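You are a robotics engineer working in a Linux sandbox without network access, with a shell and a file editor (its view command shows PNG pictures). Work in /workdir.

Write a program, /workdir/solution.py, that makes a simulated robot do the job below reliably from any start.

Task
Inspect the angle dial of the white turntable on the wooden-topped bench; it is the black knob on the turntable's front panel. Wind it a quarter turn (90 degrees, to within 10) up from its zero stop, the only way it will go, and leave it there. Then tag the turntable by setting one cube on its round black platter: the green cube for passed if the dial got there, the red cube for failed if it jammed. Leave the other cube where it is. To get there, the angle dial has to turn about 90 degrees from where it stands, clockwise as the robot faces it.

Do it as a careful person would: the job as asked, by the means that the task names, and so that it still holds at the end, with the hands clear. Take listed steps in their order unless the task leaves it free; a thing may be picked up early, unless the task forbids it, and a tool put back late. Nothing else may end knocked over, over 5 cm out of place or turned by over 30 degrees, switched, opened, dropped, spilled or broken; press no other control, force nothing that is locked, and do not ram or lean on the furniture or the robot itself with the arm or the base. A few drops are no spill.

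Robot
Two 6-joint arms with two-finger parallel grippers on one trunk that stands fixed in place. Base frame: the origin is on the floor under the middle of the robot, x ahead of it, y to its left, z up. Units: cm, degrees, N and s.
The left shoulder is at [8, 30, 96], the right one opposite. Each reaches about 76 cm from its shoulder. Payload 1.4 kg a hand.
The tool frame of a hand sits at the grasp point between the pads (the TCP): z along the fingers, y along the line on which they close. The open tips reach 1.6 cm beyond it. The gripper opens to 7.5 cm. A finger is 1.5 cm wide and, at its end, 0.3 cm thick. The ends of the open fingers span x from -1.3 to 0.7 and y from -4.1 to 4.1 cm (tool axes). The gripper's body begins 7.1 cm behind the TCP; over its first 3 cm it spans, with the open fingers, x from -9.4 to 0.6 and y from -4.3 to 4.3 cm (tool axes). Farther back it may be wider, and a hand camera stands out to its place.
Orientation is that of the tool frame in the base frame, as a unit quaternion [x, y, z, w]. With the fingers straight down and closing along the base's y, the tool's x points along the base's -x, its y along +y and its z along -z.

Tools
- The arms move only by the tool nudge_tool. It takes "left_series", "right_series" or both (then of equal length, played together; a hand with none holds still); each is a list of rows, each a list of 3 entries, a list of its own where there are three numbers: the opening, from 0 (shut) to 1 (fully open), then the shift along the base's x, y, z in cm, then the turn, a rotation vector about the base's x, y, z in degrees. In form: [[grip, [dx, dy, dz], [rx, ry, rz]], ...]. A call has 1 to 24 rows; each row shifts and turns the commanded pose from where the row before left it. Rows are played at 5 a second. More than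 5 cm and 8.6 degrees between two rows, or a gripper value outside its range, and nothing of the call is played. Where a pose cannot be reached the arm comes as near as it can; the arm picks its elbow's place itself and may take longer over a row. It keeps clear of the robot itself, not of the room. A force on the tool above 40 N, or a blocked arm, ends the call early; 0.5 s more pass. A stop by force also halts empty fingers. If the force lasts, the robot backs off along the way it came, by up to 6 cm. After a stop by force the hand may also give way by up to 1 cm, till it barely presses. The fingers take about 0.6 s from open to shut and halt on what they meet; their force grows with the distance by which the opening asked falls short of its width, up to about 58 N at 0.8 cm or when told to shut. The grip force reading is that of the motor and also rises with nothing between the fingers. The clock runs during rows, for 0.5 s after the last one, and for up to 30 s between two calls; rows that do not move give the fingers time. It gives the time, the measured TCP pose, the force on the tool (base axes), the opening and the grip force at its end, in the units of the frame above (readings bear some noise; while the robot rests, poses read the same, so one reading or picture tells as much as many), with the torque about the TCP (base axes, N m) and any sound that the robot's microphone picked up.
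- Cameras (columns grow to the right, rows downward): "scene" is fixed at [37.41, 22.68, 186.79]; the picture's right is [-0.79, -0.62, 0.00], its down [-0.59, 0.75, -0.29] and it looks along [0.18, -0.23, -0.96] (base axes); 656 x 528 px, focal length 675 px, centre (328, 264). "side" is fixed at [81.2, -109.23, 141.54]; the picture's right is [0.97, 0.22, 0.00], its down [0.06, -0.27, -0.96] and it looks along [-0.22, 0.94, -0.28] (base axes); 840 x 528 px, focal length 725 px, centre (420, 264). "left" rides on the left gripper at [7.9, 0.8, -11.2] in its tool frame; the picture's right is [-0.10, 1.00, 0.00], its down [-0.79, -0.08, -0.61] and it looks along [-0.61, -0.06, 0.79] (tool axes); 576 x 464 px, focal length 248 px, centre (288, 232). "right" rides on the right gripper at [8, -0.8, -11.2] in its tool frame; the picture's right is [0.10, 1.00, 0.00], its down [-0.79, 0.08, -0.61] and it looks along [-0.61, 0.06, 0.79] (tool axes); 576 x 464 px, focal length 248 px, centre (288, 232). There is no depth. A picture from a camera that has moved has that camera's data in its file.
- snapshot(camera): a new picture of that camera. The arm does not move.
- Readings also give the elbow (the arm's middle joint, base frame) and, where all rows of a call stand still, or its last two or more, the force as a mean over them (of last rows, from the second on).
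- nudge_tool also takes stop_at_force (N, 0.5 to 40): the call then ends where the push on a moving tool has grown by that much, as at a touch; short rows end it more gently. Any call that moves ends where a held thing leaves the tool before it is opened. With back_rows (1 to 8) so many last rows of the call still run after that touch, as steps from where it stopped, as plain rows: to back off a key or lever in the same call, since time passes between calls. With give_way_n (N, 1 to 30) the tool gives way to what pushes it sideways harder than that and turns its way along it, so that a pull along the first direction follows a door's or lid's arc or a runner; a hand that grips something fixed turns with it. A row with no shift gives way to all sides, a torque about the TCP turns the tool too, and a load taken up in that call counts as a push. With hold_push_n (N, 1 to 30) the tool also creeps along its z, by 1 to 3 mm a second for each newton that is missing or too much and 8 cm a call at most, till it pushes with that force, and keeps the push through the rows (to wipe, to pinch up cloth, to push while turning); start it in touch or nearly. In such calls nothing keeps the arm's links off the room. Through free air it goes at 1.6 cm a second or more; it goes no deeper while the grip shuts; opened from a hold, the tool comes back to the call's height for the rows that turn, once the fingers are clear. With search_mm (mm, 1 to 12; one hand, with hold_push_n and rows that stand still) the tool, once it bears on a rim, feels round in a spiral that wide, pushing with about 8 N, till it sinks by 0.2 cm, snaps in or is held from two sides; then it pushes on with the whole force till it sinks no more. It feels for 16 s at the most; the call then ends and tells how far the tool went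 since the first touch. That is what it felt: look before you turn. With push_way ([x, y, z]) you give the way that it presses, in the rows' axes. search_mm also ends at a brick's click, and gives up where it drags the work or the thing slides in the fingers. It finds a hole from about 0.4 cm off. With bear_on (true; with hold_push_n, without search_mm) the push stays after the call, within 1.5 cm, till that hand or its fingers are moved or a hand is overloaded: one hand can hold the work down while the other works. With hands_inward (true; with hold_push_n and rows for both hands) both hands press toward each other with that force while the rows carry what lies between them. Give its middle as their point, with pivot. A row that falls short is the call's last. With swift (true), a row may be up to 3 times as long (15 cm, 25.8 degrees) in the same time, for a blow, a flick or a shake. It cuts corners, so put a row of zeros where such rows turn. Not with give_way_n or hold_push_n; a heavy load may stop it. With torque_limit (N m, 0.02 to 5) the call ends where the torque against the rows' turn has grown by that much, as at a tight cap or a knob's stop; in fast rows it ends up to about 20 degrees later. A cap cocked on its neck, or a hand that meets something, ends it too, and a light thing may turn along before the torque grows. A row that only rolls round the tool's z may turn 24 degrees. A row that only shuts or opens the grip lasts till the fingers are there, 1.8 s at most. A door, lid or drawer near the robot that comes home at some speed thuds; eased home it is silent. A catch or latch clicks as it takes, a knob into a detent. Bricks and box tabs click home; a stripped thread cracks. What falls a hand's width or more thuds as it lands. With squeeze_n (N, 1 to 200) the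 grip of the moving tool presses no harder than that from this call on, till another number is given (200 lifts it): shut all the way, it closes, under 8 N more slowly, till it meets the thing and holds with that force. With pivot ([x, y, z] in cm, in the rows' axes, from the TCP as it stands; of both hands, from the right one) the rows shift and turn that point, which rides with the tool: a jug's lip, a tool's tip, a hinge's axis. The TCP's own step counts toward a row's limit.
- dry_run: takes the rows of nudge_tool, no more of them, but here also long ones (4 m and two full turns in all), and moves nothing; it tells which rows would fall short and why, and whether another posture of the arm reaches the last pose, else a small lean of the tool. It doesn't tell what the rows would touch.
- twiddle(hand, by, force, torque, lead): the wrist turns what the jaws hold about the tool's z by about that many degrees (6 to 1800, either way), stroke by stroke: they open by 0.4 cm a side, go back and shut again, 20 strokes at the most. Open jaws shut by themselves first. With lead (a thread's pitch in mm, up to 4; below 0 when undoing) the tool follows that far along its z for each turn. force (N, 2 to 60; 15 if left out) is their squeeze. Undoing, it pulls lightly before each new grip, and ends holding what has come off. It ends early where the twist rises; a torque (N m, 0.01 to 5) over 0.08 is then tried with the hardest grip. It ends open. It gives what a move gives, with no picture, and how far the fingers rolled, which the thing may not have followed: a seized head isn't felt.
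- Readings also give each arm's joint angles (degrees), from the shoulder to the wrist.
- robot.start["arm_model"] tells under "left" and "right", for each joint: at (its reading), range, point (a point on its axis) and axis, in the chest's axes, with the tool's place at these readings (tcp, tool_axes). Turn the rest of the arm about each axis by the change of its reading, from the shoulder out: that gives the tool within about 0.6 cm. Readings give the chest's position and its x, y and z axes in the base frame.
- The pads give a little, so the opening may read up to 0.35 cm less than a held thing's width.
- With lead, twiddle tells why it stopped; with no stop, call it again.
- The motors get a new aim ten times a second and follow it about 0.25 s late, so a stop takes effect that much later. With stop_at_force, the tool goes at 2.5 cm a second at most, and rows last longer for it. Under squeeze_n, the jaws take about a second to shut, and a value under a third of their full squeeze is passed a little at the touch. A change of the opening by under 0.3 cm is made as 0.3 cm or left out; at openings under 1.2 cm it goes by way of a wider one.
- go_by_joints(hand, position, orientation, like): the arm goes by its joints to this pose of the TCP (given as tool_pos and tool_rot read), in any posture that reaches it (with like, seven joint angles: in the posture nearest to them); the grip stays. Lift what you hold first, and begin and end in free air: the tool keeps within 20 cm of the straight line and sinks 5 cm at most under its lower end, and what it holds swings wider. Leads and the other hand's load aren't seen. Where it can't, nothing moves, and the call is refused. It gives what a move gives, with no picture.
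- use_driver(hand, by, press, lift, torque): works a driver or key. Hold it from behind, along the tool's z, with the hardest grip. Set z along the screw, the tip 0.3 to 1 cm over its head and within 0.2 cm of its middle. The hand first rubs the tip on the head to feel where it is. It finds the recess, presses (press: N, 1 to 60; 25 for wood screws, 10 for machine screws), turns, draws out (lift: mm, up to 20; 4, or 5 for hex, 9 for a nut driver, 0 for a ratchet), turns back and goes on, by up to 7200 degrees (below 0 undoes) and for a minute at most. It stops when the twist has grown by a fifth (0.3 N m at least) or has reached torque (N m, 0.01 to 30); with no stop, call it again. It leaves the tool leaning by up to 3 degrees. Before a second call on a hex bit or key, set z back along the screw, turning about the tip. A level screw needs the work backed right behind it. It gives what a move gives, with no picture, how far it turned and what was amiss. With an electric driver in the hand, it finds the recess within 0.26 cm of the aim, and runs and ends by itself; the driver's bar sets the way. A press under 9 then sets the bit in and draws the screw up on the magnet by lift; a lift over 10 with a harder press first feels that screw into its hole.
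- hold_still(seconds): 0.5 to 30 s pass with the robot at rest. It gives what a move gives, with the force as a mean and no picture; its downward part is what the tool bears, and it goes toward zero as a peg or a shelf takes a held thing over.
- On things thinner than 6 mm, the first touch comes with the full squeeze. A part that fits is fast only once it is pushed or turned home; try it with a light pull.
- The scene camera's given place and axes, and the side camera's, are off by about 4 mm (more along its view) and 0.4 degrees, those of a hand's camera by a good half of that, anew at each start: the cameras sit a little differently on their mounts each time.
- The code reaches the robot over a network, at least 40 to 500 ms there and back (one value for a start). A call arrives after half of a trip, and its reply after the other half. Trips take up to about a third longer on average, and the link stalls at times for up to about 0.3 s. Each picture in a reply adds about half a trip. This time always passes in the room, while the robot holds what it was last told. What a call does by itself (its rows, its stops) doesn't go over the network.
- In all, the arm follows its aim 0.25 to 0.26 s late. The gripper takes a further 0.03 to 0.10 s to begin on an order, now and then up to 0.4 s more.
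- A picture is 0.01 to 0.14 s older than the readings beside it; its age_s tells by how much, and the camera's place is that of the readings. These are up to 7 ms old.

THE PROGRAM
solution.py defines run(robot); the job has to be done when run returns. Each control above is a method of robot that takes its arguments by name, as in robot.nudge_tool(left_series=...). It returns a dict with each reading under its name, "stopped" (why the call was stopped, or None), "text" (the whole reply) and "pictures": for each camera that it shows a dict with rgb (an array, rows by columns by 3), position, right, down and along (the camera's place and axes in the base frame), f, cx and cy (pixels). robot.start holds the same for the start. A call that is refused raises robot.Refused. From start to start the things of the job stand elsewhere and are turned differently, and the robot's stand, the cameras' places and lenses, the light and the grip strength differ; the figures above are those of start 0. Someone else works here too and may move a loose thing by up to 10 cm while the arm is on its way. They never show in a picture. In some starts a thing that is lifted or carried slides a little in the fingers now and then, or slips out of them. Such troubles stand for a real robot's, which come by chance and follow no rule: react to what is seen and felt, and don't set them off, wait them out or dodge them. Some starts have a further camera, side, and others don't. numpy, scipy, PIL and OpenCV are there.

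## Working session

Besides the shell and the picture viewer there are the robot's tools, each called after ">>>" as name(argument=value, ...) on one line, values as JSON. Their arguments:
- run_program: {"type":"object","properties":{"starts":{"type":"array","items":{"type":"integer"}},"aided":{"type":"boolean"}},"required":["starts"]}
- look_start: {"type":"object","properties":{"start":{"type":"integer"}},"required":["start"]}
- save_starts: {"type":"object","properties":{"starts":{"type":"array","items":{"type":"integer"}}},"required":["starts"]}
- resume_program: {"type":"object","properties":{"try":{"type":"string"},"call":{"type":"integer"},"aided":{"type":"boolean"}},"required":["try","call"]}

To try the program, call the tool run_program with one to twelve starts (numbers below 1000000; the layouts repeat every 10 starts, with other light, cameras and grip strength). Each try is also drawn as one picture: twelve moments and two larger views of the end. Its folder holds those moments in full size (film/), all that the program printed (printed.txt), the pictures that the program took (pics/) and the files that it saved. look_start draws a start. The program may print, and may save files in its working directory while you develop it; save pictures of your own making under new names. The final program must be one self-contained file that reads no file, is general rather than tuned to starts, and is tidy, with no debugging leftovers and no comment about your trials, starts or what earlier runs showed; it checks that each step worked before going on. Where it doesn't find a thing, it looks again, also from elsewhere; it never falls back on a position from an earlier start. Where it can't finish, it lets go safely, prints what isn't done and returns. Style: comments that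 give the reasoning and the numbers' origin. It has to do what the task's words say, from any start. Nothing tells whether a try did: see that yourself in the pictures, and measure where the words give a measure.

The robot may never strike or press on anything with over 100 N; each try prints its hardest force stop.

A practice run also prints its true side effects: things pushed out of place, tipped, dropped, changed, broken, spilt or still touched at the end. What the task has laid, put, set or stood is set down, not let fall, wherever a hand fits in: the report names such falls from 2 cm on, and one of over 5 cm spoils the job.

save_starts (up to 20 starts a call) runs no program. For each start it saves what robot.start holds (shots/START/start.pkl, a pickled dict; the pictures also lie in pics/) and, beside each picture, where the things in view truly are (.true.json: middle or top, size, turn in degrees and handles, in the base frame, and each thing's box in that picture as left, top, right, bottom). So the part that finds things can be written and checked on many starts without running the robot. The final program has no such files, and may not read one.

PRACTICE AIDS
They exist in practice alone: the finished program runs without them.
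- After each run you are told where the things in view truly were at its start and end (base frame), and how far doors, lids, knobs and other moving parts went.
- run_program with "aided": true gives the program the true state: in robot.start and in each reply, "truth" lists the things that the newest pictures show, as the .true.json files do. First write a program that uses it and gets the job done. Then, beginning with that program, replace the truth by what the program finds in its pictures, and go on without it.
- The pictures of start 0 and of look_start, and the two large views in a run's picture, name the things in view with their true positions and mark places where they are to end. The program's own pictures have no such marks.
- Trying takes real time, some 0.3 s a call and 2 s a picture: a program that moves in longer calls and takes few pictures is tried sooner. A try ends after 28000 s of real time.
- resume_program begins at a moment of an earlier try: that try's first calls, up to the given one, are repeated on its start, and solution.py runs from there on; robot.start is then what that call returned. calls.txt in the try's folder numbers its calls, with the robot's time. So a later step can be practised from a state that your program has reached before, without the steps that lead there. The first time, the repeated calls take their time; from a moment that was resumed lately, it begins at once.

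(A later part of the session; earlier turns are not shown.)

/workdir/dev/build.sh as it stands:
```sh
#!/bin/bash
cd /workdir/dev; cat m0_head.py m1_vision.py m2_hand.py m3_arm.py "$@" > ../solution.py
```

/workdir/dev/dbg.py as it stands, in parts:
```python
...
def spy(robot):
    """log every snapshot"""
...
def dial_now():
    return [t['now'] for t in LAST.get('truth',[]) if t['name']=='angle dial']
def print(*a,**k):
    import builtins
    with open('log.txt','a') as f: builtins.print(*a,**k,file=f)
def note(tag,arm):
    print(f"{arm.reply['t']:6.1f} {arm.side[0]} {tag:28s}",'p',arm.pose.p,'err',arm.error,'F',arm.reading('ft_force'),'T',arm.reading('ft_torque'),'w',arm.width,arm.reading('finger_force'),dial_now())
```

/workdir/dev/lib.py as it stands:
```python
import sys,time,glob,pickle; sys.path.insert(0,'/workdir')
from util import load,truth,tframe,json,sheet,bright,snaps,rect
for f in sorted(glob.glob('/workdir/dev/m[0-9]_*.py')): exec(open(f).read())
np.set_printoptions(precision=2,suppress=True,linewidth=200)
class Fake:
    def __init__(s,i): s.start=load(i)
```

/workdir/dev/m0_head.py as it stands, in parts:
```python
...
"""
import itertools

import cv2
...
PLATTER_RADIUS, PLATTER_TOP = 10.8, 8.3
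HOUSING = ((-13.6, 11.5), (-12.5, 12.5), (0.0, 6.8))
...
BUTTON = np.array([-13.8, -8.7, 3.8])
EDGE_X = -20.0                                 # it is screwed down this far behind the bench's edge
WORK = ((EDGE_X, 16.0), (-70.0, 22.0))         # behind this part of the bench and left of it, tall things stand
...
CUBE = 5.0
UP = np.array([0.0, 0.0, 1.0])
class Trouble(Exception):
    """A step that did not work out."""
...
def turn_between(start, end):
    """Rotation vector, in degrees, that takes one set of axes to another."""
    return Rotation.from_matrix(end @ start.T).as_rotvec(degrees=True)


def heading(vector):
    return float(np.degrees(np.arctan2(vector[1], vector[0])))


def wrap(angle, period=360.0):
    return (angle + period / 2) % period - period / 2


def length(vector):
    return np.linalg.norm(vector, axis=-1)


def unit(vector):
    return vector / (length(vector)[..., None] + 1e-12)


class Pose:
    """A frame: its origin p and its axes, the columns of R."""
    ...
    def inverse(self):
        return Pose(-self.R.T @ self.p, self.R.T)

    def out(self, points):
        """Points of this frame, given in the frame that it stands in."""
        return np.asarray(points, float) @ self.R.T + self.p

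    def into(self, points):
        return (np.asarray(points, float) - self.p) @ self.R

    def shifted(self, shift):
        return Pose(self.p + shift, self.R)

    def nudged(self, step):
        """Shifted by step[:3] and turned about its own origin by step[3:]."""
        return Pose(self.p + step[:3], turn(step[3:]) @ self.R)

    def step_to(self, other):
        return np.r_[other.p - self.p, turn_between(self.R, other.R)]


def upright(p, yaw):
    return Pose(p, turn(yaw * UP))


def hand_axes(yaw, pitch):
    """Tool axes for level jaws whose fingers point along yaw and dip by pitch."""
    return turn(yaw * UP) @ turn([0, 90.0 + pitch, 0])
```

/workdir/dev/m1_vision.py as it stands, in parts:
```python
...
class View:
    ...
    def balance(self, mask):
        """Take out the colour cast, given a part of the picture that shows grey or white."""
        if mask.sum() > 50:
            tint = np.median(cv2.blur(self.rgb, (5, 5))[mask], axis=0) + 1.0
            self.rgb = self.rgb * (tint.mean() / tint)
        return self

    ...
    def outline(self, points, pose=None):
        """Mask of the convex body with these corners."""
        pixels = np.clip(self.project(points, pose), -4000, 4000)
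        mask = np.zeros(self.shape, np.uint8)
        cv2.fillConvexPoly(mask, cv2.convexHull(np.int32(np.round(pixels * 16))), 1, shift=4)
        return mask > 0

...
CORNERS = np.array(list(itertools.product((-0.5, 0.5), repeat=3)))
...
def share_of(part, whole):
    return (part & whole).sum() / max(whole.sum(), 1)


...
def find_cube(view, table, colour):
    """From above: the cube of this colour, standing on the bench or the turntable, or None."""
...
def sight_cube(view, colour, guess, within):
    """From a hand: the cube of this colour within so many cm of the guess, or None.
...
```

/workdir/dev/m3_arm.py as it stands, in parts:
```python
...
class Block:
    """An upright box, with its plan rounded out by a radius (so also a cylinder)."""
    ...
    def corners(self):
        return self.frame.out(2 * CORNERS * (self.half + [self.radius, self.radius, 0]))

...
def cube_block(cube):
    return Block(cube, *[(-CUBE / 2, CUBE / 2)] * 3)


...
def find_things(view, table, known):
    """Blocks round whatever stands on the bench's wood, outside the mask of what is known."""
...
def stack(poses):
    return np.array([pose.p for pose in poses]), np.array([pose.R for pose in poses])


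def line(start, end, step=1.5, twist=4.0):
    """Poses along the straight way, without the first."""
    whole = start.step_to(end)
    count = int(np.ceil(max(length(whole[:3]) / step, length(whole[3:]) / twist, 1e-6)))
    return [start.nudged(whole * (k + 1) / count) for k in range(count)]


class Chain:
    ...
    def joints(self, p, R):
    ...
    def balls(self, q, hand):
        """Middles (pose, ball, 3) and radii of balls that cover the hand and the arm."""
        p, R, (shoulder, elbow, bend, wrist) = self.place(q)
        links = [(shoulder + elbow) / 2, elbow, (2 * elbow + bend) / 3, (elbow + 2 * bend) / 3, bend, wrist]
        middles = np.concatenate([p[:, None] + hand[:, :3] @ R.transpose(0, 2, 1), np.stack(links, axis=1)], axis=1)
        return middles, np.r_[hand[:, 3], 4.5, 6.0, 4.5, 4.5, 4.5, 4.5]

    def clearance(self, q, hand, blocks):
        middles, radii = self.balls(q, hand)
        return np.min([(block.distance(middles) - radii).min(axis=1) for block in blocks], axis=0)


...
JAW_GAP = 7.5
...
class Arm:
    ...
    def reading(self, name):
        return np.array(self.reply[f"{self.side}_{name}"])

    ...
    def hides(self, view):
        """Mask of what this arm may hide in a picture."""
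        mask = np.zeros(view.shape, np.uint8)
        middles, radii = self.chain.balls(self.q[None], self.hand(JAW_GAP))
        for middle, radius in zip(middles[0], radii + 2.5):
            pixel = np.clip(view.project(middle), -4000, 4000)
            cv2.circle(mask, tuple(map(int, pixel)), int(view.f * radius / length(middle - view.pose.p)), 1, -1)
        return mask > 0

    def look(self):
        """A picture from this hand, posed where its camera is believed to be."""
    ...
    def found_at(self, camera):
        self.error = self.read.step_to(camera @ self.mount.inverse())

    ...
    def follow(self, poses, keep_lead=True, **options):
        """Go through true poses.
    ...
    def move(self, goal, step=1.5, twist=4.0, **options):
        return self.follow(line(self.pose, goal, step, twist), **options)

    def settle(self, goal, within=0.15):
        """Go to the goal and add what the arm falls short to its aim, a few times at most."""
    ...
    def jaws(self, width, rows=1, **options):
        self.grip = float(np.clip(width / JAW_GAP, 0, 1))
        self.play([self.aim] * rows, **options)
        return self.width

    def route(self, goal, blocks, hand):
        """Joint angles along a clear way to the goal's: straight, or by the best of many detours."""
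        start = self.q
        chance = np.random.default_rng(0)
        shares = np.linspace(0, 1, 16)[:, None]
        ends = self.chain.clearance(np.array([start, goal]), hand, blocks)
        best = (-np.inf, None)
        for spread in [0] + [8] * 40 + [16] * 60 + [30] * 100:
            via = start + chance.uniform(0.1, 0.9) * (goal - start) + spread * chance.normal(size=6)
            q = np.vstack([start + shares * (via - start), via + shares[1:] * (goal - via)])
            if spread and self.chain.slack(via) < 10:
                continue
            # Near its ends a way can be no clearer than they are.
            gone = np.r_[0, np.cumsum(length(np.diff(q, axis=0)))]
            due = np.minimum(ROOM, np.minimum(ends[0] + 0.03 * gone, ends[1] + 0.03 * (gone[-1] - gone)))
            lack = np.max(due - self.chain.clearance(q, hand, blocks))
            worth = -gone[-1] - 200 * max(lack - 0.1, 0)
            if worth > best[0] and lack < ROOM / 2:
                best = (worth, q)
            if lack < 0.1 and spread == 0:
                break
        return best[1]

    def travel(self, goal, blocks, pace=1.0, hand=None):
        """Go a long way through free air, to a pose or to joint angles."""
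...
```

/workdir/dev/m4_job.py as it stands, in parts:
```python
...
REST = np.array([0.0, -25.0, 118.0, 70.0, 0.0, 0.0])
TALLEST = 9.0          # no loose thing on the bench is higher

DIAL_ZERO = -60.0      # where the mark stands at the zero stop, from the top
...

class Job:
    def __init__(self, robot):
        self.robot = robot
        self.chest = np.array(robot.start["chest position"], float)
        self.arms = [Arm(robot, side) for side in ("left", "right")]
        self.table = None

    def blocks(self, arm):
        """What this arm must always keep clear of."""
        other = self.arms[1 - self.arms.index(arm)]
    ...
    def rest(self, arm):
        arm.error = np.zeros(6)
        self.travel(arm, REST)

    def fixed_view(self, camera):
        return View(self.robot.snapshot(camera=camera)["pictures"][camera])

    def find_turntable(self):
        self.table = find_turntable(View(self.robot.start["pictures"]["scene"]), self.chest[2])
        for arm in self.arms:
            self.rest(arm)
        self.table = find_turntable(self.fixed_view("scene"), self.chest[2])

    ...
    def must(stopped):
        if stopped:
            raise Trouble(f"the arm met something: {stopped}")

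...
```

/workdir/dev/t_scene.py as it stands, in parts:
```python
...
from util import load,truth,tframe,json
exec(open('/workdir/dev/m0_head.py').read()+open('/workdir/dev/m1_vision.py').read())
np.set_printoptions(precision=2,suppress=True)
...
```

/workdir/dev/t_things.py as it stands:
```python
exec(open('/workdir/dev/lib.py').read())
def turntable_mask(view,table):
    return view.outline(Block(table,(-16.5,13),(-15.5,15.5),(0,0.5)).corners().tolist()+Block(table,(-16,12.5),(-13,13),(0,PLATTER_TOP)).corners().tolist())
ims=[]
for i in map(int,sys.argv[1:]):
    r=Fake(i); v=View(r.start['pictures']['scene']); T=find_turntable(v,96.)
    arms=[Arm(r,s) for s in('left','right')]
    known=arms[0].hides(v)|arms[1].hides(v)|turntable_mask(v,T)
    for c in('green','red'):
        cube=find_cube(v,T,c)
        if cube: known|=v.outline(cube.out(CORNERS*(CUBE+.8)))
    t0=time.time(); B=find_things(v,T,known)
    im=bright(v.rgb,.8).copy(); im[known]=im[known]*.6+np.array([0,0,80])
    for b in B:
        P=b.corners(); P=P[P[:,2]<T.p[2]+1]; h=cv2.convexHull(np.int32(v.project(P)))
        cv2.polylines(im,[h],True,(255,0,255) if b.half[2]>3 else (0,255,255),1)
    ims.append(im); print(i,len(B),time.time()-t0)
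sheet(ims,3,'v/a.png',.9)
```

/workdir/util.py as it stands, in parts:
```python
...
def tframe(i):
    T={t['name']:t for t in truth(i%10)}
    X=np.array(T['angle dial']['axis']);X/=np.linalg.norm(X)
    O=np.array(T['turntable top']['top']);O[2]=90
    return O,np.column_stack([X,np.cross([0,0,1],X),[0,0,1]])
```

View /workdir/v/a.png

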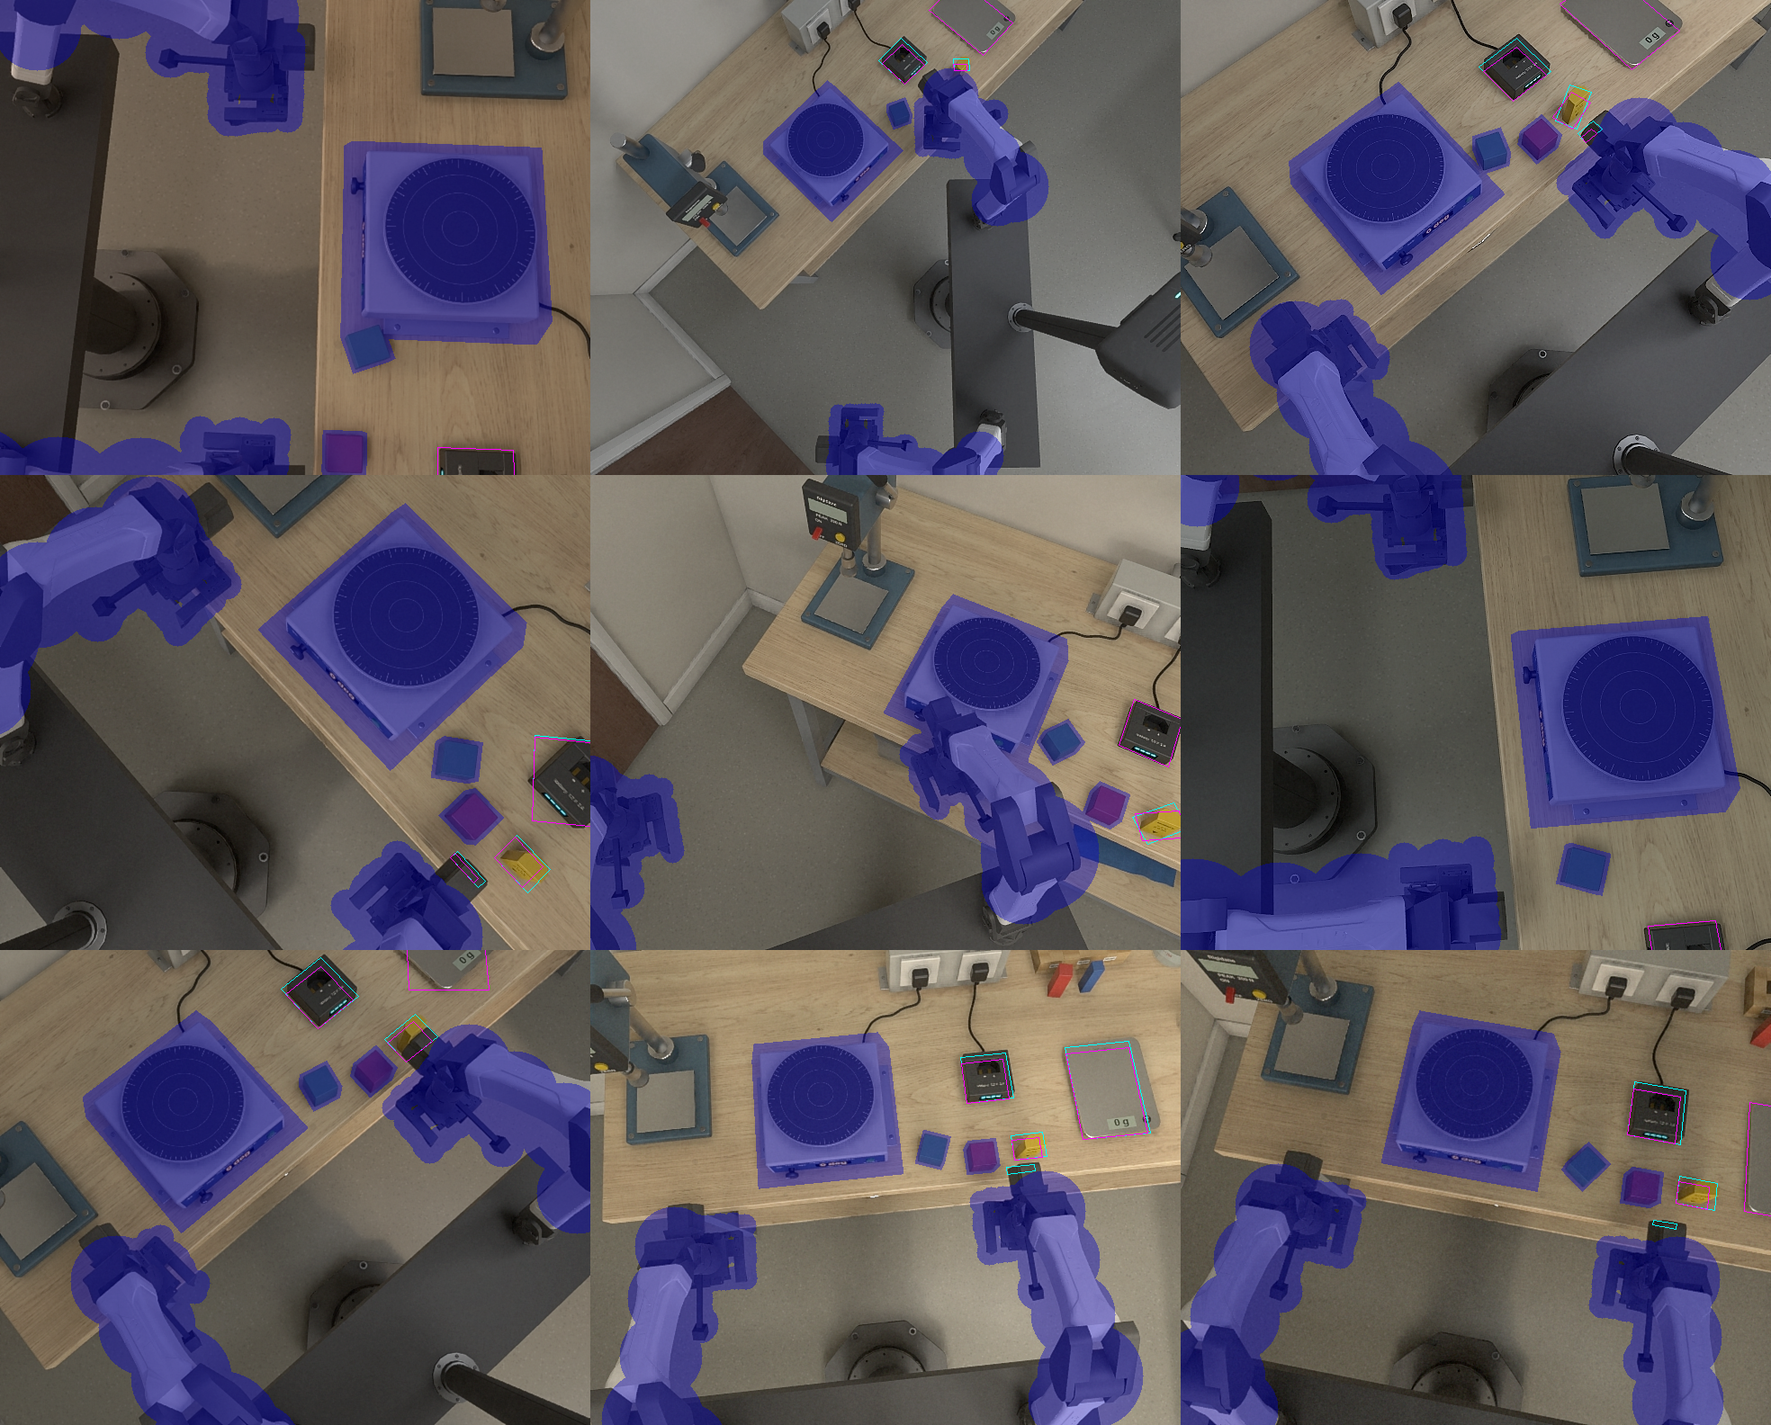

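```bash
cd /workdir && python - <<'E'
p='dev/m3_arm.py'; s=open(p).read()
s=s.replace('''        links = [(shoulder + elbow) / 2, elbow, (2 * elbow + bend) / 3, (elbow + 2 * bend) / 3, bend, wrist]
''','''        motor = wrist + 6.0 * unit(np.cross(wrist - bend, np.cross(UP, shoulder - self.foot)))
        links = [elbow + share * (end - elbow) for end in (shoulder, bend) for share in (0.33, 0.67)]
        links += [elbow, bend, wrist, motor]
''')
s=s.replace("np.r_[hand[:, 3], 4.5, 6.0, 4.5, 4.5, 4.5, 4.5]","np.r_[hand[:, 3], 4.5, 4.5, 4.5, 4.5, 6.0, 4.5, 4.5, 3.8]")
s=s.replace("zip(middles[0], radii + 2.5)","zip(middles[0], radii + 3.0)")
open(p,'w').write(s)
E
cat > dev/m5_cube.py <<'E'

    # ------------------------------------------------------------ the cube

    def survey(self):
        """Note where the cubes and the other loose things stand. Gives the colours seen.

        What an arm hides is taken to be where it was.
        """
        view = self.fixed_view("scene")
        hidden = self.arms[0].hides(view) | self.arms[1].hides(view)
        turntable = view.outline(self.table.out(TURNTABLE))
        view.balance(turntable & ~hidden & (view.grey > np.percentile(view.grey[turntable], 60))
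                     & view.outline(Block(self.table, *HOUSING).corners()))
        known, seen = hidden | turntable, []
        for colour in ("green", "red"):
            cube = find_cube(view, self.table, colour)
            if cube:
                self.cubes[colour] = cube
                known |= view.outline(cube.out(CORNERS * (CUBE + 0.8)))
                seen.append(colour)
            elif colour in self.cubes:
                place = view.outline(self.cubes[colour].out(CORNERS * CUBE))
                if place.any() and share_of(hidden, place) < 0.1:
                    del self.cubes[colour]
        self.things = find_things(view, self.table, known) + [
            thing for thing in self.things if share_of(hidden, view.outline(thing.corners())) > 0.3]
        return seen

    def surroundings(self, arm, colour):
        others = [cube_block(cube) for name, cube in self.cubes.items() if name != colour]
        return self.blocks(arm) + self.things + others

    def plan(self, colour):
        """The easiest way to take the cube where it stands and set it on the platter."""
        cube = self.cubes[colour]
        pairs = []
        for arm in self.arms:
            blocks = self.surroundings(arm, colour)
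            places = [(arm.strain(way_down(pose), JAW_GAP, blocks) + 0.5 * off ** 2, pitch, pose)
                      for off, pitch, pose in placings(self.table, arm.chain.foot)]
            for (askew, pitch, pose), width in itertools.product(grasps(cube), (JAW_GAP, CUBE + 1.4)):
                if askew and width < JAW_GAP:
                    continue
                cost = arm.strain(way_down(pose), width, blocks) + 0.8 * askew + 3 * (JAW_GAP - width)
                # The cube tips by what the fingers' dip changes between the two; it rights itself
                # from 45 degrees, and from 24 its middle sinks by less than a centimetre.
                pairs += [(cost + other + 0.03 * (pitch - dip) ** 2 + 0.003 * (pitch - 40) ** 2, arm, pose, width, place)
                          for other, dip, place in places if cost + other < np.inf and abs(pitch - dip) <= 24]
        best = (np.inf, None)
        for cost, arm, grasp, width, place in sorted(pairs, key=lambda pair: pair[0])[:150]:
            for way in carries(self.table, grasp, place):
                if cost < best[0]:
                    strain = arm.strain(way[3:], CUBE, self.surroundings(arm, colour), grasp.inverse() @ cube)
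                    best = min(best, (cost + strain, Plan(arm, cube, grasp, width, way, place)), key=lambda b: b[0])
        if best[1] is None:
            raise Trouble(f"no arm can take the {colour} cube to the platter from where it stands")
        P=best[1]; pit=lambda q:np.degrees(np.arcsin(-q.R[2,2]))
        print(f'plan {P.arm.side} cost {best[0]:.1f} cube',self.table.into(cube.p),f'yaw {heading(self.table.R.T@P.grasp.R[:,2]):.0f} pitch {pit(P.grasp):.0f}>{pit(P.place):.0f} w {P.width} place',self.table.into(P.place.p),
              'slack',[round(P.arm.chain.slack(P.arm.chain.joints(*stack(w))).min()) for w in (way_down(P.grasp),P.way,way_down(P.place))])
        return best[1]

    def align(self, plan, colour, within):
        """Correct the arm's pose by the cube. Gives whether the cube was seen about where it should be."""
        arm = plan.arm
        view = arm.look()
        seen = sight_cube(view, colour, plan.cube, within)
        if seen is None:
            note("cube not seen", arm)
            return False
        print('    off', plan.cube.step_to(seen))
        arm.found_at(plan.cube @ seen.inverse() @ view.pose)
        note("aligned", arm)
        return True

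    def pick(self, plan, colour):
        """Take the cube. Gives whether the fingers have it."""
        arm = plan.arm
        self.travel(arm, clear_of(plan.grasp, STANDOFF))
        note("standoff", arm)
        self.survey()
        if colour not in self.cubes or moved(plan.cube, self.cubes[colour]):
            print("moved")
            return False
        if not self.align(plan, colour, 4.5):
            return False
        arm.grip = plan.width / JAW_GAP
        for by in (5.0, 2.5):
            self.must(arm.move(clear_of(plan.grasp, by), 1.0))
            self.align(plan, colour, 1.5)
        self.must(arm.move(plan.grasp, 0.8))
        self.align(plan, colour, 1.5)
        self.must(arm.settle(plan.grasp, 0.25))
        width = arm.jaws(0, squeeze_n=CUBE_SQUEEZE)
        note("gripped", arm)
        return abs(width - CUBE) < 0.6

    def set_down(self, plan, colour):
        arm = plan.arm
        held = arm.pose.inverse() @ plan.cube
        stopped = arm.follow(plan.way)
        note("carried", arm)
        if stopped or arm.width < CUBE - 1:
            return False
        view = arm.look()
        seen = sight_cube(view, colour, arm.pose @ held, 3.0)
        if seen:
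            print('    in hand', held.step_to(arm.pose.inverse() @ seen))
            held = arm.pose.inverse() @ seen
        cube = plan.place @ held
        spot = plan.place.p - RISE * UP
        low = cube.out(CORNERS * CUBE)[:, 2].min() - (self.table.p[2] + PLATTER_TOP)
        touch = plan.place.shifted([*(spot - cube.p)[:2], -low])
        self.must(arm.move(touch.shifted(2.5 * UP)))
        self.must(arm.move(touch.shifted(1.0 * UP), 0.5))
        lead = arm.aim.p[2] - arm.read.p[2]
        for _ in range(10):
            self.must(arm.move(arm.pose.shifted(-0.5 * UP), 0.25))
            lag = lead - (arm.aim.p[2] - arm.read.p[2])
            note(f"down {arm.pose.p[2]-touch.p[2]:.2f} lag {lag:.2f}", arm)
            if lag > 0.8:
                break
        arm.look()
        arm.jaws(JAW_GAP)
        note("released", arm)
        arm.look()
        self.must(arm.move(clear_of(arm.pose, STANDOFF), 1.0))
        return True

    def tag(self, colour):
        for _ in range(5):
            self.survey()
            if colour not in self.cubes:
                raise Trouble(f"the {colour} cube is not to be found")
            print('cube at', self.table.into(self.cubes[colour].p))
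            if on_platter(self.table, self.cubes[colour]):
                return
            plan = self.plan(colour)
            if self.pick(plan, colour):
                self.set_down(plan, colour)
            plan.arm.jaws(JAW_GAP)
            if plan.arm.pose.p[2] < plan.grasp.p[2] + 7:
                plan.arm.move(clear_of(plan.grasp, STANDOFF))
            self.rest(plan.arm)
E
python - <<'E'
p='/workdir/dev/m4_job.py'; s=open(p).read()
s=s.replace("TALLEST = 9.0          # no loose thing on the bench is higher\n","")
s=s.replace('''class Job:
''','''RISE = 0.7             # the fingers take the cube this far above its middle, to keep off the bench
STANDOFF = 10.0
HOVER = 3.5            # the cube comes in this far above the platter
CUBE_SQUEEZE = 30.0
PITCHES = range(12, 61, 4)

Plan = collections.namedtuple("Plan", "arm cube grasp width way place")


def clear_of(pose, by):
    """Drawn up and back at 60 degrees: an arm at full stretch can only rise as it comes back."""
    return pose.shifted(by * (0.87 * UP - 0.5 * unit(pose.R[:, 2] * [1, 1, 0])))


def way_down(pose):
    return [clear_of(pose, by) for by in np.linspace(STANDOFF, 0, 5)]


def grasps(cube):
    """Ways to take a cube by two upright faces: how far askew, the fingers' dip, and the pose."""
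    for side, askew, pitch in itertools.product(range(4), (0, 12, -12, 24, -24), PITCHES):
        yield abs(askew), pitch, Pose(cube.p + RISE * UP, hand_axes(heading(cube.R[:, 0]) + 90 * side + askew, pitch))


def placings(table, foot):
    """Ways to set a cube on the platter: how far off its middle, the fingers' dip, and the pose."""
    middle = table.out([0, 0, PLATTER_TOP + CUBE / 2 + RISE])
    ahead = unit((middle - foot) * [1, 1, 0])
    for off, pitch in itertools.product(np.arange(0, 6.1, 0.5), PITCHES):
        yield off, pitch, Pose(middle - off * ahead, hand_axes(heading(ahead), pitch))


def carries(table, grasp, place):
    """Ways from the grasp to above the placing: straight up a little, on up, and across.

    The first ones rise inward, so that a cube that slips does not fall off the bench's edge.
    """
    lifted, hover = grasp.shifted(2.0 * UP), place.shifted(HOVER * UP)
    inward = np.clip(EDGE_X + 9 - table.into(grasp.p)[0], 0, 5) * table.R[:, 0]
    back = -4 * unit(grasp.R[:, 2] * [1, 1, 0])
    for shift, share in itertools.product((inward, 0, back), (0.3, 0.8)):
        top = grasp.nudged(share * np.r_[0, 0, 0, turn_between(grasp.R, place.R)]).shifted(shift)
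        top.p[2] = hover.p[2]
        yield line(grasp, lifted, 0.7) + line(lifted, top, 1.5) + line(top, hover, 1.5)


def moved(old, new):
    return length(new.p - old.p) > 1.0 or abs(wrap(heading(new.R[:, 0]) - heading(old.R[:, 0]), 90)) > 6


def on_platter(table, cube):
    """Whether the cube stands on the platter with all four corners."""
    return length(table.into(cube.p)[:2]) < PLATTER_RADIUS - CUBE / np.sqrt(2)


class Job:
''')
s=s.replace("        self.table = None\n","        self.table = None\n        self.cubes, self.things = {}, []\n")
open(p,'w').write(s)
p='/workdir/dev/m0_head.py'; s=open(p).read()
s=s.replace("import itertools\n","import collections\nimport itertools\n")
s=s.replace("EDGE_X = -20.0 ",'''TURNTABLE = [(x, y, z) for x in (-16.5, 13) for half, z in ((15.5, 0), (13, PLATTER_TOP))
             for y in (-half, half)]           # a hull round all of it, with its mounting plate
EDGE_X = -20.0 ''')
open(p,'w').write(s)
p='/workdir/dev/m3_arm.py'; s=open(p).read()
s=s.replace('''    def route(self''','''    def strain(self, poses, width, blocks, held=None):
        """A cost for going through these poses: 0 with room to spare, infinite where it can't be done."""
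        q = self.chain.joints(*stack(poses))
        slack = self.chain.slack(q).min()
        if slack < 8:
            return np.inf
        hand = self.hand(width)
        hand[:, 3] += 0.05 * np.minimum(length(hand[:, :3]), 15)     # the hand's lean is unsure by 3 degrees
        if held:
            hand = np.vstack([hand, np.pad(held.out(CORNERS * CUBE), ((0, 0), (0, 1)))])
        room = self.chain.clearance(q, hand, blocks).min()
        return 0.5 * max(28 - slack, 0) + 30 * max(1.2 - room, 0) if room > -0.2 else np.inf

    def route(self''')
open(p,'w').write(s)
p='/workdir/dev/lib.py'; s=open(p).read()
s=s.replace("for f in sorted(glob.glob('/workdir/dev/m[0-9]_*.py')): exec(open(f).read())","exec(''.join(open(f).read() for f in sorted(glob.glob('/workdir/dev/m[0-9]_*.py'))))")
s+='''    def snapshot(s,camera): return {'pictures':s.start['pictures']}
def note(*a): pass
def rested(job):
    for a in job.arms:
        p,R,_=a.chain.place(REST[None]); a.aim=a.read=Pose(p[0],R[0])
'''
open(p,'w').write(s)
E
cat > dev/t_plan.py <<'E'
exec(open('/workdir/dev/lib.py').read())
for i in map(int,sys.argv[1:]):
    job=Job(Fake(i)); job.table=find_turntable(job.fixed_view('scene'),96.); job.survey(); rested(job)
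    for c in job.cubes:
        t0=time.time(); print(i,c,end=' ')
        try: job.plan(c)
        except Trouble as e: print(e)
print(time.time()-t0)
E
python dev/t_plan.py 0 1 2 3 4 5 6 7 8 9; python dev/t_things.py 32 44 38 >/dev/null
```

```text
0 green no arm can take the green cube to the platter from where it stands
0 red no arm can take the red cube to the platter from where it stands
1 green plan right cost 0.0 cube [ -7.9 -22.4   2.5] yaw -24 pitch 40>40 w 7.5 place [ 0.   0.  11.5] slack [51, 52, 44]
1 red plan right cost 0.0 cube [-12.51 -35.27   2.5 ] yaw 0 pitch 40>40 w 7.5 place [ 0.   0.  11.5] slack [53, 48, 44]
2 green plan right cost 37.7 cube [ -8.36 -18.84   2.5 ] yaw 45 pitch 52>32 w 7.5 place [-2.64 -1.42 11.5 ] slack [34, 25, 35]
2 red plan right cost 6.2 cube [-12.74 -27.94   2.5 ] yaw 0 pitch 32>32 w 7.5 place [-2.64 -1.42 11.5 ] slack [51, 25, 35]
3 green plan left cost 37.5 cube [-12.71 -22.22   2.5 ] yaw -15 pitch 12>20 w 7.5 place [-4.23  1.52 11.5 ] slack [25, 22, 41]
3 red plan right cost 27.7 cube [-16.31 -31.84   2.5 ] yaw -1 pitch 20>16 w 7.5 place [-5.34 -2.75 11.5 ] slack [53, 12, 28]
4 green plan right cost 4.0 cube [ -8.37 -21.33   2.5 ] yaw 39 pitch 36>32 w 7.5 place [-1.76 -0.96 11.5 ] slack [58, 26, 37]
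4 red plan right cost 3.1 cube [-12.81 -28.97   2.5 ] yaw -0 pitch 32>32 w 7.5 place [-1.76 -0.96 11.5 ] slack [47, 26, 37]
5 green plan right cost 5.3 cube [ -7.37 -19.99   2.5 ] yaw 53 pitch 56>48 w 7.5 place [ 0.   0.  11.5] slack [23, 38, 31]
5 red plan right cost 0.0 cube [-16.18 -31.95   2.5 ] yaw 0 pitch 40>40 w 7.5 place [ 0.   0.  11.5] slack [28, 30, 46]
6 green plan right cost 14.2 cube [-10.01 -22.13   2.5 ] yaw -21 pitch 20>16 w 7.5 place [-4.68 -1.75 11.5 ] slack [55, 37, 46]
6 red plan right cost 14.2 cube [-12.8  -37.83   2.5 ] yaw -0 pitch 20>16 w 7.5 place [-4.68 -1.75 11.5 ] slack [64, 37, 46]
7 green plan left cost 2.7 cube [-12.45 -22.2    2.5 ] yaw -12 pitch 24>32 w 7.5 place [ 0.   0.  11.5] slack [45, 30, 38]
7 red plan right cost 8.4 cube [-16.96 -31.85   2.5 ] yaw -1 pitch 28>28 w 7.5 place [-3.43 -2.06 11.5 ] slack [37, 31, 41]
8 green plan left cost 16.5 cube [-12.54 -21.94   2.5 ] yaw -20 pitch 12>20 w 7.5 place [-4.27  1.43 11.5 ] slack [33, 24, 36]
8 red plan right cost 44.6 cube [-15.01 -31.89   2.5 ] yaw -0 pitch 16>12 w 7.5 place [-5.3  -2.82 11.5 ] slack [52, 16, 29]
9 green plan right cost 45.9 cube [-10.87 -23.33   2.5 ] yaw -37 pitch 28>12 w 7.5 place [-5.35 -2.72 11.5 ] slack [36, 25, 36]
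9 red plan right cost 36.8 cube [-13.11 -34.31   2.5 ] yaw -1 pitch 16>12 w 7.5 place [-5.35 -2.72 11.5 ] slack [54, 25, 36]
1.1536829471588135
```

View /workdir/v/a.png

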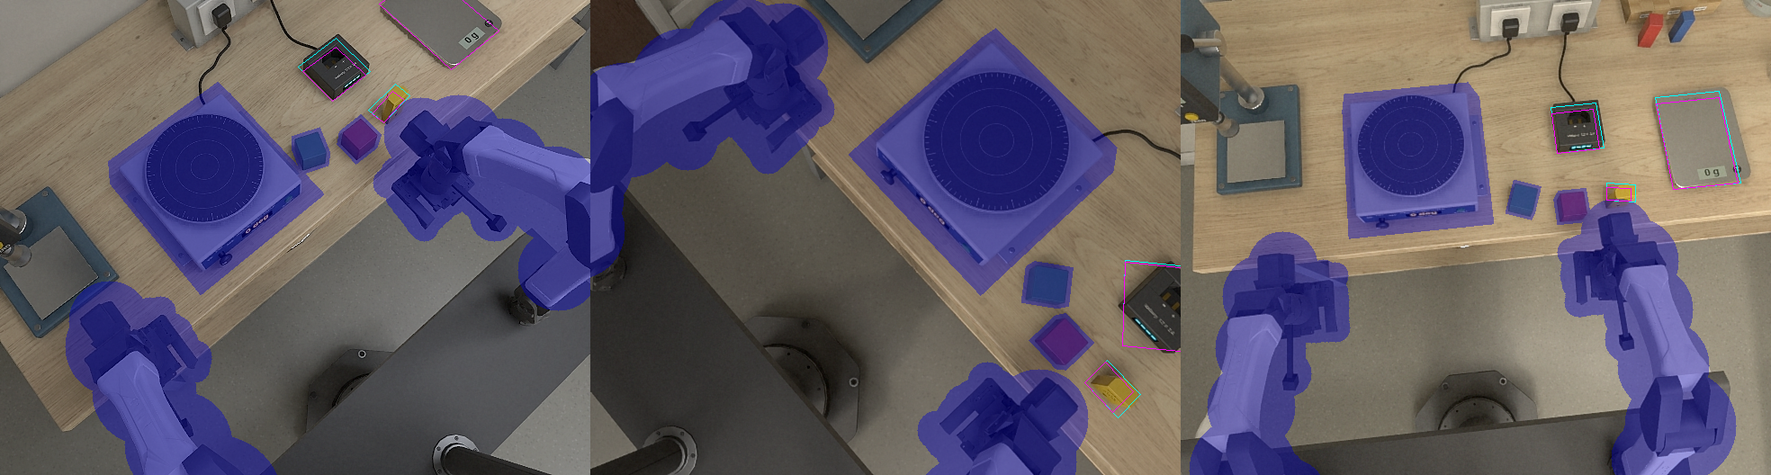

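```bash
cd /workdir && cat > /tmp/a.py <<'E'
exec(open('/workdir/dev/lib.py').read())
i=0
job=Job(Fake(i)); job.table=find_turntable(job.fixed_view('scene'),96.); print(job.table.p-tframe(i)[0]); job.survey(); rested(job)
job.table=Pose(*tframe(i))
for arm in job.arms:
  blocks=job.blocks(arm); print(arm.side)
  for pitch in (4,8,12,16,20,24,28,32):
    row=[]
    for off in (2,3,4,5,5.5,6,6.5,7):
        middle = job.table.out([0, 0, PLATTER_TOP + CUBE / 2 + RISE]); ahead = unit((middle - arm.chain.foot) * [1, 1, 0])
        pose=Pose(middle - off * ahead, hand_axes(heading(ahead), pitch))
        q=arm.chain.joints(*stack(way_down(pose)))
        row.append('%3.0f/%4.1f'%(arm.chain.slack(q).min(),arm.chain.clearance(q,arm.hand()[-5:],blocks).min()))
    print(pitch,'  '.join(row))
E
python /tmp/a.py
```

```text
[1.04 0.15 0.4 ]
left
4  51/-1.6   56/-1.0   60/-1.4   61/-0.8   60/-0.4   59/ 0.1   58/ 0.6   57/ 1.1
8  46/-1.1   51/-1.1   56/-1.1   60/-0.3   62/ 0.2   64/ 0.6   66/ 1.1   65/ 1.6
12  40/-0.7   45/-0.3   51/-0.1   55/ 0.5   58/ 0.9   60/ 1.3   62/ 1.7   64/ 2.2
16  31/-0.4   38/ 0.6   44/ 0.9   49/ 1.4   52/ 1.8   54/ 2.1   56/ 2.5   58/ 2.9
20  18/ 0.2   28/ 1.0   36/ 1.9   42/ 2.4   45/ 2.7   47/ 3.0   50/ 3.3   52/ 3.7
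24  -3/ 2.6    9/ 1.7   24/ 2.5   32/ 3.3   36/ 3.6   39/ 3.9   42/ 4.2   45/ 4.5
28 -10/ 5.8   -6/ 5.3   -2/ 4.0   17/ 3.9   23/ 4.3   27/ 4.8   31/ 5.1   34/ 5.4
32 -17/ 6.0  -13/ 6.0   -9/ 6.1   -5/ 6.1   -3/ 6.1   -1/ 5.5    9/ 5.8   17/ 6.2
right
4  13/-2.6   26/-1.7   34/-1.4   41/-0.6   44/-0.1   47/ 0.3   49/ 0.8   52/ 1.2
8  -2/-1.5   15/-1.5   27/-1.0   35/-0.1   38/ 0.3   41/ 0.8   44/ 1.2   47/ 1.7
12  -7/ 0.9   -3/-0.1   14/-0.2   26/ 0.5   31/ 0.9   34/ 1.3   38/ 1.8   41/ 2.2
16 -12/ 4.3   -8/ 2.8   -3/ 1.6   10/ 1.2   19/ 1.6   24/ 2.1   29/ 2.5   33/ 2.9
20 -18/ 5.3  -13/ 5.3   -9/ 5.0   -5/ 3.7   -3/ 3.1   -1/ 2.7   13/ 2.9   20/ 3.3
24 -24/ 5.5  -20/ 5.5  -15/ 5.6  -11/ 5.6   -9/ 5.6   -7/ 5.7   -5/ 5.4   -2/ 4.9
28 -31/ 5.6  -27/ 5.6  -22/ 5.7  -18/ 5.7  -16/ 5.8  -13/ 5.8  -11/ 5.8   -9/ 5.9
32 -39/ 5.7  -34/ 5.7  -30/ 5.8  -25/ 5.9  -23/ 5.9  -21/ 5.9  -18/ 5.9  -16/ 6.0
```

```bash
cd /workdir && python - <<'E'
p='/workdir/dev/m4_job.py'; s=open(p).read()
s=s.replace('''RISE = 0.7             # the fingers take the cube this far above its middle, to keep off the bench
''','''# The TCP takes the cube a little short of its middle and above it. The fingertips still pass
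# the middle, but the hand reaches farther and its camera hangs higher.
SHORT, RISE = 0.8, 0.7
''')
s=s.replace('''def grasps(cube):''','''def hand_at(middle, yaw, pitch):
    """The hand that holds a cube with its middle here."""
    return Pose(upright(middle, yaw).out([-SHORT, 0, RISE]), hand_axes(yaw, pitch))


def grasps(cube):''')
s=s.replace("Pose(cube.p + RISE * UP, hand_axes(heading(cube.R[:, 0]) + 90 * side + askew, pitch))","hand_at(cube.p, heading(cube.R[:, 0]) + 90 * side + askew, pitch)")
s=s.replace('''    middle = table.out([0, 0, PLATTER_TOP + CUBE / 2 + RISE])''','''    middle = table.out([0, 0, PLATTER_TOP + CUBE / 2])''')
s=s.replace('''    for off, pitch in itertools.product(np.arange(0, 6.1, 0.5), PITCHES):
        yield off, pitch, Pose(middle - off * ahead, hand_axes(heading(ahead), pitch))''','''    for off, aside, pitch in itertools.product(np.arange(0, 6.6, 0.5), (0, 12, -12), PITCHES):
        yield off, pitch, hand_at(middle - off * ahead, heading(ahead) + aside, pitch)''')
s=s.replace("lifted, hover = grasp.shifted(2.0 * UP), place.shifted(HOVER * UP)","lifted, hover = grasp.shifted(2.0 * UP), clear_of(place, HOVER)")
s=s.replace("HOVER = 3.5            # the cube comes in this far above the platter","HOVER = 4.0            # the cube comes in this far from its place, 3.5 cm above the platter")
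open(p,'w').write(s)
p='/workdir/dev/m5_cube.py'; s=open(p).read()
s=s.replace("spot = plan.place.p - RISE * UP","spot = plan.place.p + SHORT * unit(plan.place.R[:, 2] * [1, 1, 0])")
s=s.replace("arm.move(touch.shifted(2.5 * UP))","arm.move(clear_of(touch, 3.0))")
open(p,'w').write(s)
E
python dev/t_plan.py 0 1 2 3 4 5 6 7 8 9 10 20 30 40 50 | cut -c1-150
```

```text
0 green plan right cost 38.0 cube [-12.79 -17.02   2.5 ] yaw 20 pitch 12>12 w 6.4 place [-5.7  -2.65 11.5 ] slack [50, 29, 23]
0 red plan right cost 19.7 cube [-16.07 -31.87   2.5 ] yaw -0 pitch 16>12 w 7.5 place [-5.7  -2.65 11.5 ] slack [51, 29, 23]
1 green plan right cost 0.0 cube [ -7.9 -22.4   2.5] yaw -24 pitch 40>40 w 7.5 place [-0.75 -0.27 11.5 ] slack [50, 51, 45]
1 red plan right cost 0.0 cube [-12.51 -35.27   2.5 ] yaw 0 pitch 40>40 w 7.5 place [-0.75 -0.27 11.5 ] slack [51, 48, 45]
2 green plan right cost 21.0 cube [ -8.36 -18.84   2.5 ] yaw 45 pitch 36>32 w 7.5 place [-1.58 -0.85 11.5 ] slack [54, 31, 28]
2 red plan right cost 0.8 cube [-12.74 -27.94   2.5 ] yaw 0 pitch 32>32 w 7.5 place [-1.58 -0.85 11.5 ] slack [49, 31, 28]
3 green plan right cost 22.1 cube [-12.71 -22.22   2.5 ] yaw -3 pitch 12>12 w 7.5 place [-4.77 -2.27 11.5 ] slack [47, 34, 28]
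3 red plan right cost 12.3 cube [-16.31 -31.84   2.5 ] yaw -1 pitch 16>12 w 7.5 place [-4.77 -2.27 11.5 ] slack [47, 34, 28]
4 green plan right cost 1.9 cube [ -8.37 -21.33   2.5 ] yaw 39 pitch 40>32 w 7.5 place [-0.7  -0.38 11.5 ] slack [58, 32, 29]
4 red plan right cost 0.2 cube [-12.81 -28.97   2.5 ] yaw -0 pitch 32>32 w 7.5 place [-0.7  -0.38 11.5 ] slack [46, 32, 29]
5 green plan right cost 5.6 cube [ -7.37 -19.99   2.5 ] yaw 53 pitch 56>48 w 7.5 place [-0.7  -0.38 11.5 ] slack [22, 37, 32]
5 red plan right cost 0.0 cube [-16.18 -31.95   2.5 ] yaw 0 pitch 44>44 w 7.5 place [-0.7  -0.38 11.5 ] slack [31, 33, 39]
6 green plan right cost 6.2 cube [-10.01 -22.13   2.5 ] yaw -21 pitch 20>16 w 7.5 place [-3.6  -1.17 11.5 ] slack [55, 39, 36]
6 red plan right cost 6.2 cube [-12.8  -37.83   2.5 ] yaw -0 pitch 20>16 w 7.5 place [-3.6  -1.17 11.5 ] slack [63, 39, 36]
7 green plan left cost 0.2 cube [-12.45 -22.2    2.5 ] yaw -12 pitch 32>32 w 7.5 place [-0.65  0.46 11.5 ] slack [30, 26, 39]
7 red plan right cost 2.4 cube [-16.96 -31.85   2.5 ] yaw -1 pitch 28>28 w 7.5 place [-2.47 -1.29 11.5 ] slack [36, 33, 29]
8 green plan left cost 6.6 cube [-12.54 -21.94   2.5 ] yaw -20 pitch 16>16 w 7.5 place [-3.64  1.04 11.5 ] slack [31, 27, 37]
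8 red plan right cost 17.4 cube [-15.01 -31.89   2.5 ] yaw -0 pitch 16>12 w 7.5 place [-5.18 -2.57 11.5 ] slack [51, 29, 23]
9 green plan right cost 19.1 cube [-10.87 -23.33   2.5 ] yaw -37 pitch 28>12 w 7.5 place [-4.79 -2.24 11.5 ] slack [35, 31, 26]
9 red plan right cost 13.2 cube [-13.11 -34.31   2.5 ] yaw -1 pitch 16>12 w 7.5 place [-4.79 -2.24 11.5 ] slack [53, 31, 26]
10 green plan right cost 29.9 cube [-12.76 -17.09   2.5 ] yaw 20 pitch 12>12 w 6.4 place [-4.77 -2.28 11.5 ] slack [46, 31, 25]
10 red plan right cost 14.0 cube [-15.9  -32.08   2.5 ] yaw -0 pitch 16>12 w 7.5 place [-4.77 -2.28 11.5 ] slack [48, 31, 25]
20 green plan right cost 36.8 cube [-13.04 -17.05   2.5 ] yaw 19 pitch 12>12 w 6.4 place [-5.68 -2.69 11.5 ] slack [49, 30, 24]
20 red plan right cost 19.2 cube [-16.46 -31.88   2.5 ] yaw -1 pitch 16>12 w 7.5 place [-5.68 -2.69 11.5 ] slack [51, 30, 24]
30 green plan right cost 34.9 cube [-12.8  -17.05   2.5 ] yaw 20 pitch 12>12 w 6.4 place [-5.19 -2.55 11.5 ] slack [49, 29, 22]
30 red plan right cost 17.7 cube [-16.08 -31.9    2.5 ] yaw -1 pitch 16>12 w 7.5 place [-5.19 -2.55 11.5 ] slack [50, 29, 22]
40 green plan right cost 35.2 cube [-12.83 -17.05   2.5 ] yaw 20 pitch 12>12 w 6.4 place [-5.21 -2.52 11.5 ] slack [49, 28, 22]
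40 red plan right cost 17.8 cube [-16.11 -31.89   2.5 ] yaw -0 pitch 16>12 w 7.5 place [-5.21 -2.52 11.5 ] slack [50, 28, 22]
50 green plan right cost 32.5 cube [-12.83 -17.02   2.5 ] yaw 20 pitch 12>12 w 6.4 place [-4.74 -2.33 11.5 ] slack [47, 30, 24]
50 red plan right cost 14.3 cube [-16.1  -31.85   2.5 ] yaw -0 pitch 16>12 w 7.5 place [-4.74 -2.33 11.5 ] slack [48, 30, 24]
1.3567421436309814
```

```bash
cd /workdir && python - <<'E'
p='/workdir/dev/dbg.py'; s=open(p).read()
s=s.replace("arm.reading('finger_force'),dial_now())","arm.reading('finger_force'),dial_now() if TAG[0] is None else cubes_now(arm))")
s+='''TAG=[None]
def cubes_now(arm):
    c=[t for t in LAST.get('truth',[]) if t['name']=='cube']
    if not c: return ''
    t=min(c,key=lambda t:length(arm.pose.p-t['centre'])); return t['centre'],t['yaw'],t['tilt']
'''
open(p,'w').write(s)
E
cat > dev/e5.py <<'E'

def run(robot):
    job=Job(spy(robot))
    job.find_turntable()
    TAG[0]=1
    job.tag('green')
E
dev/build.sh m4_job.py m5_cube.py dbg.py e5.py && python -c "import solution"
```

```text
(no output)
```

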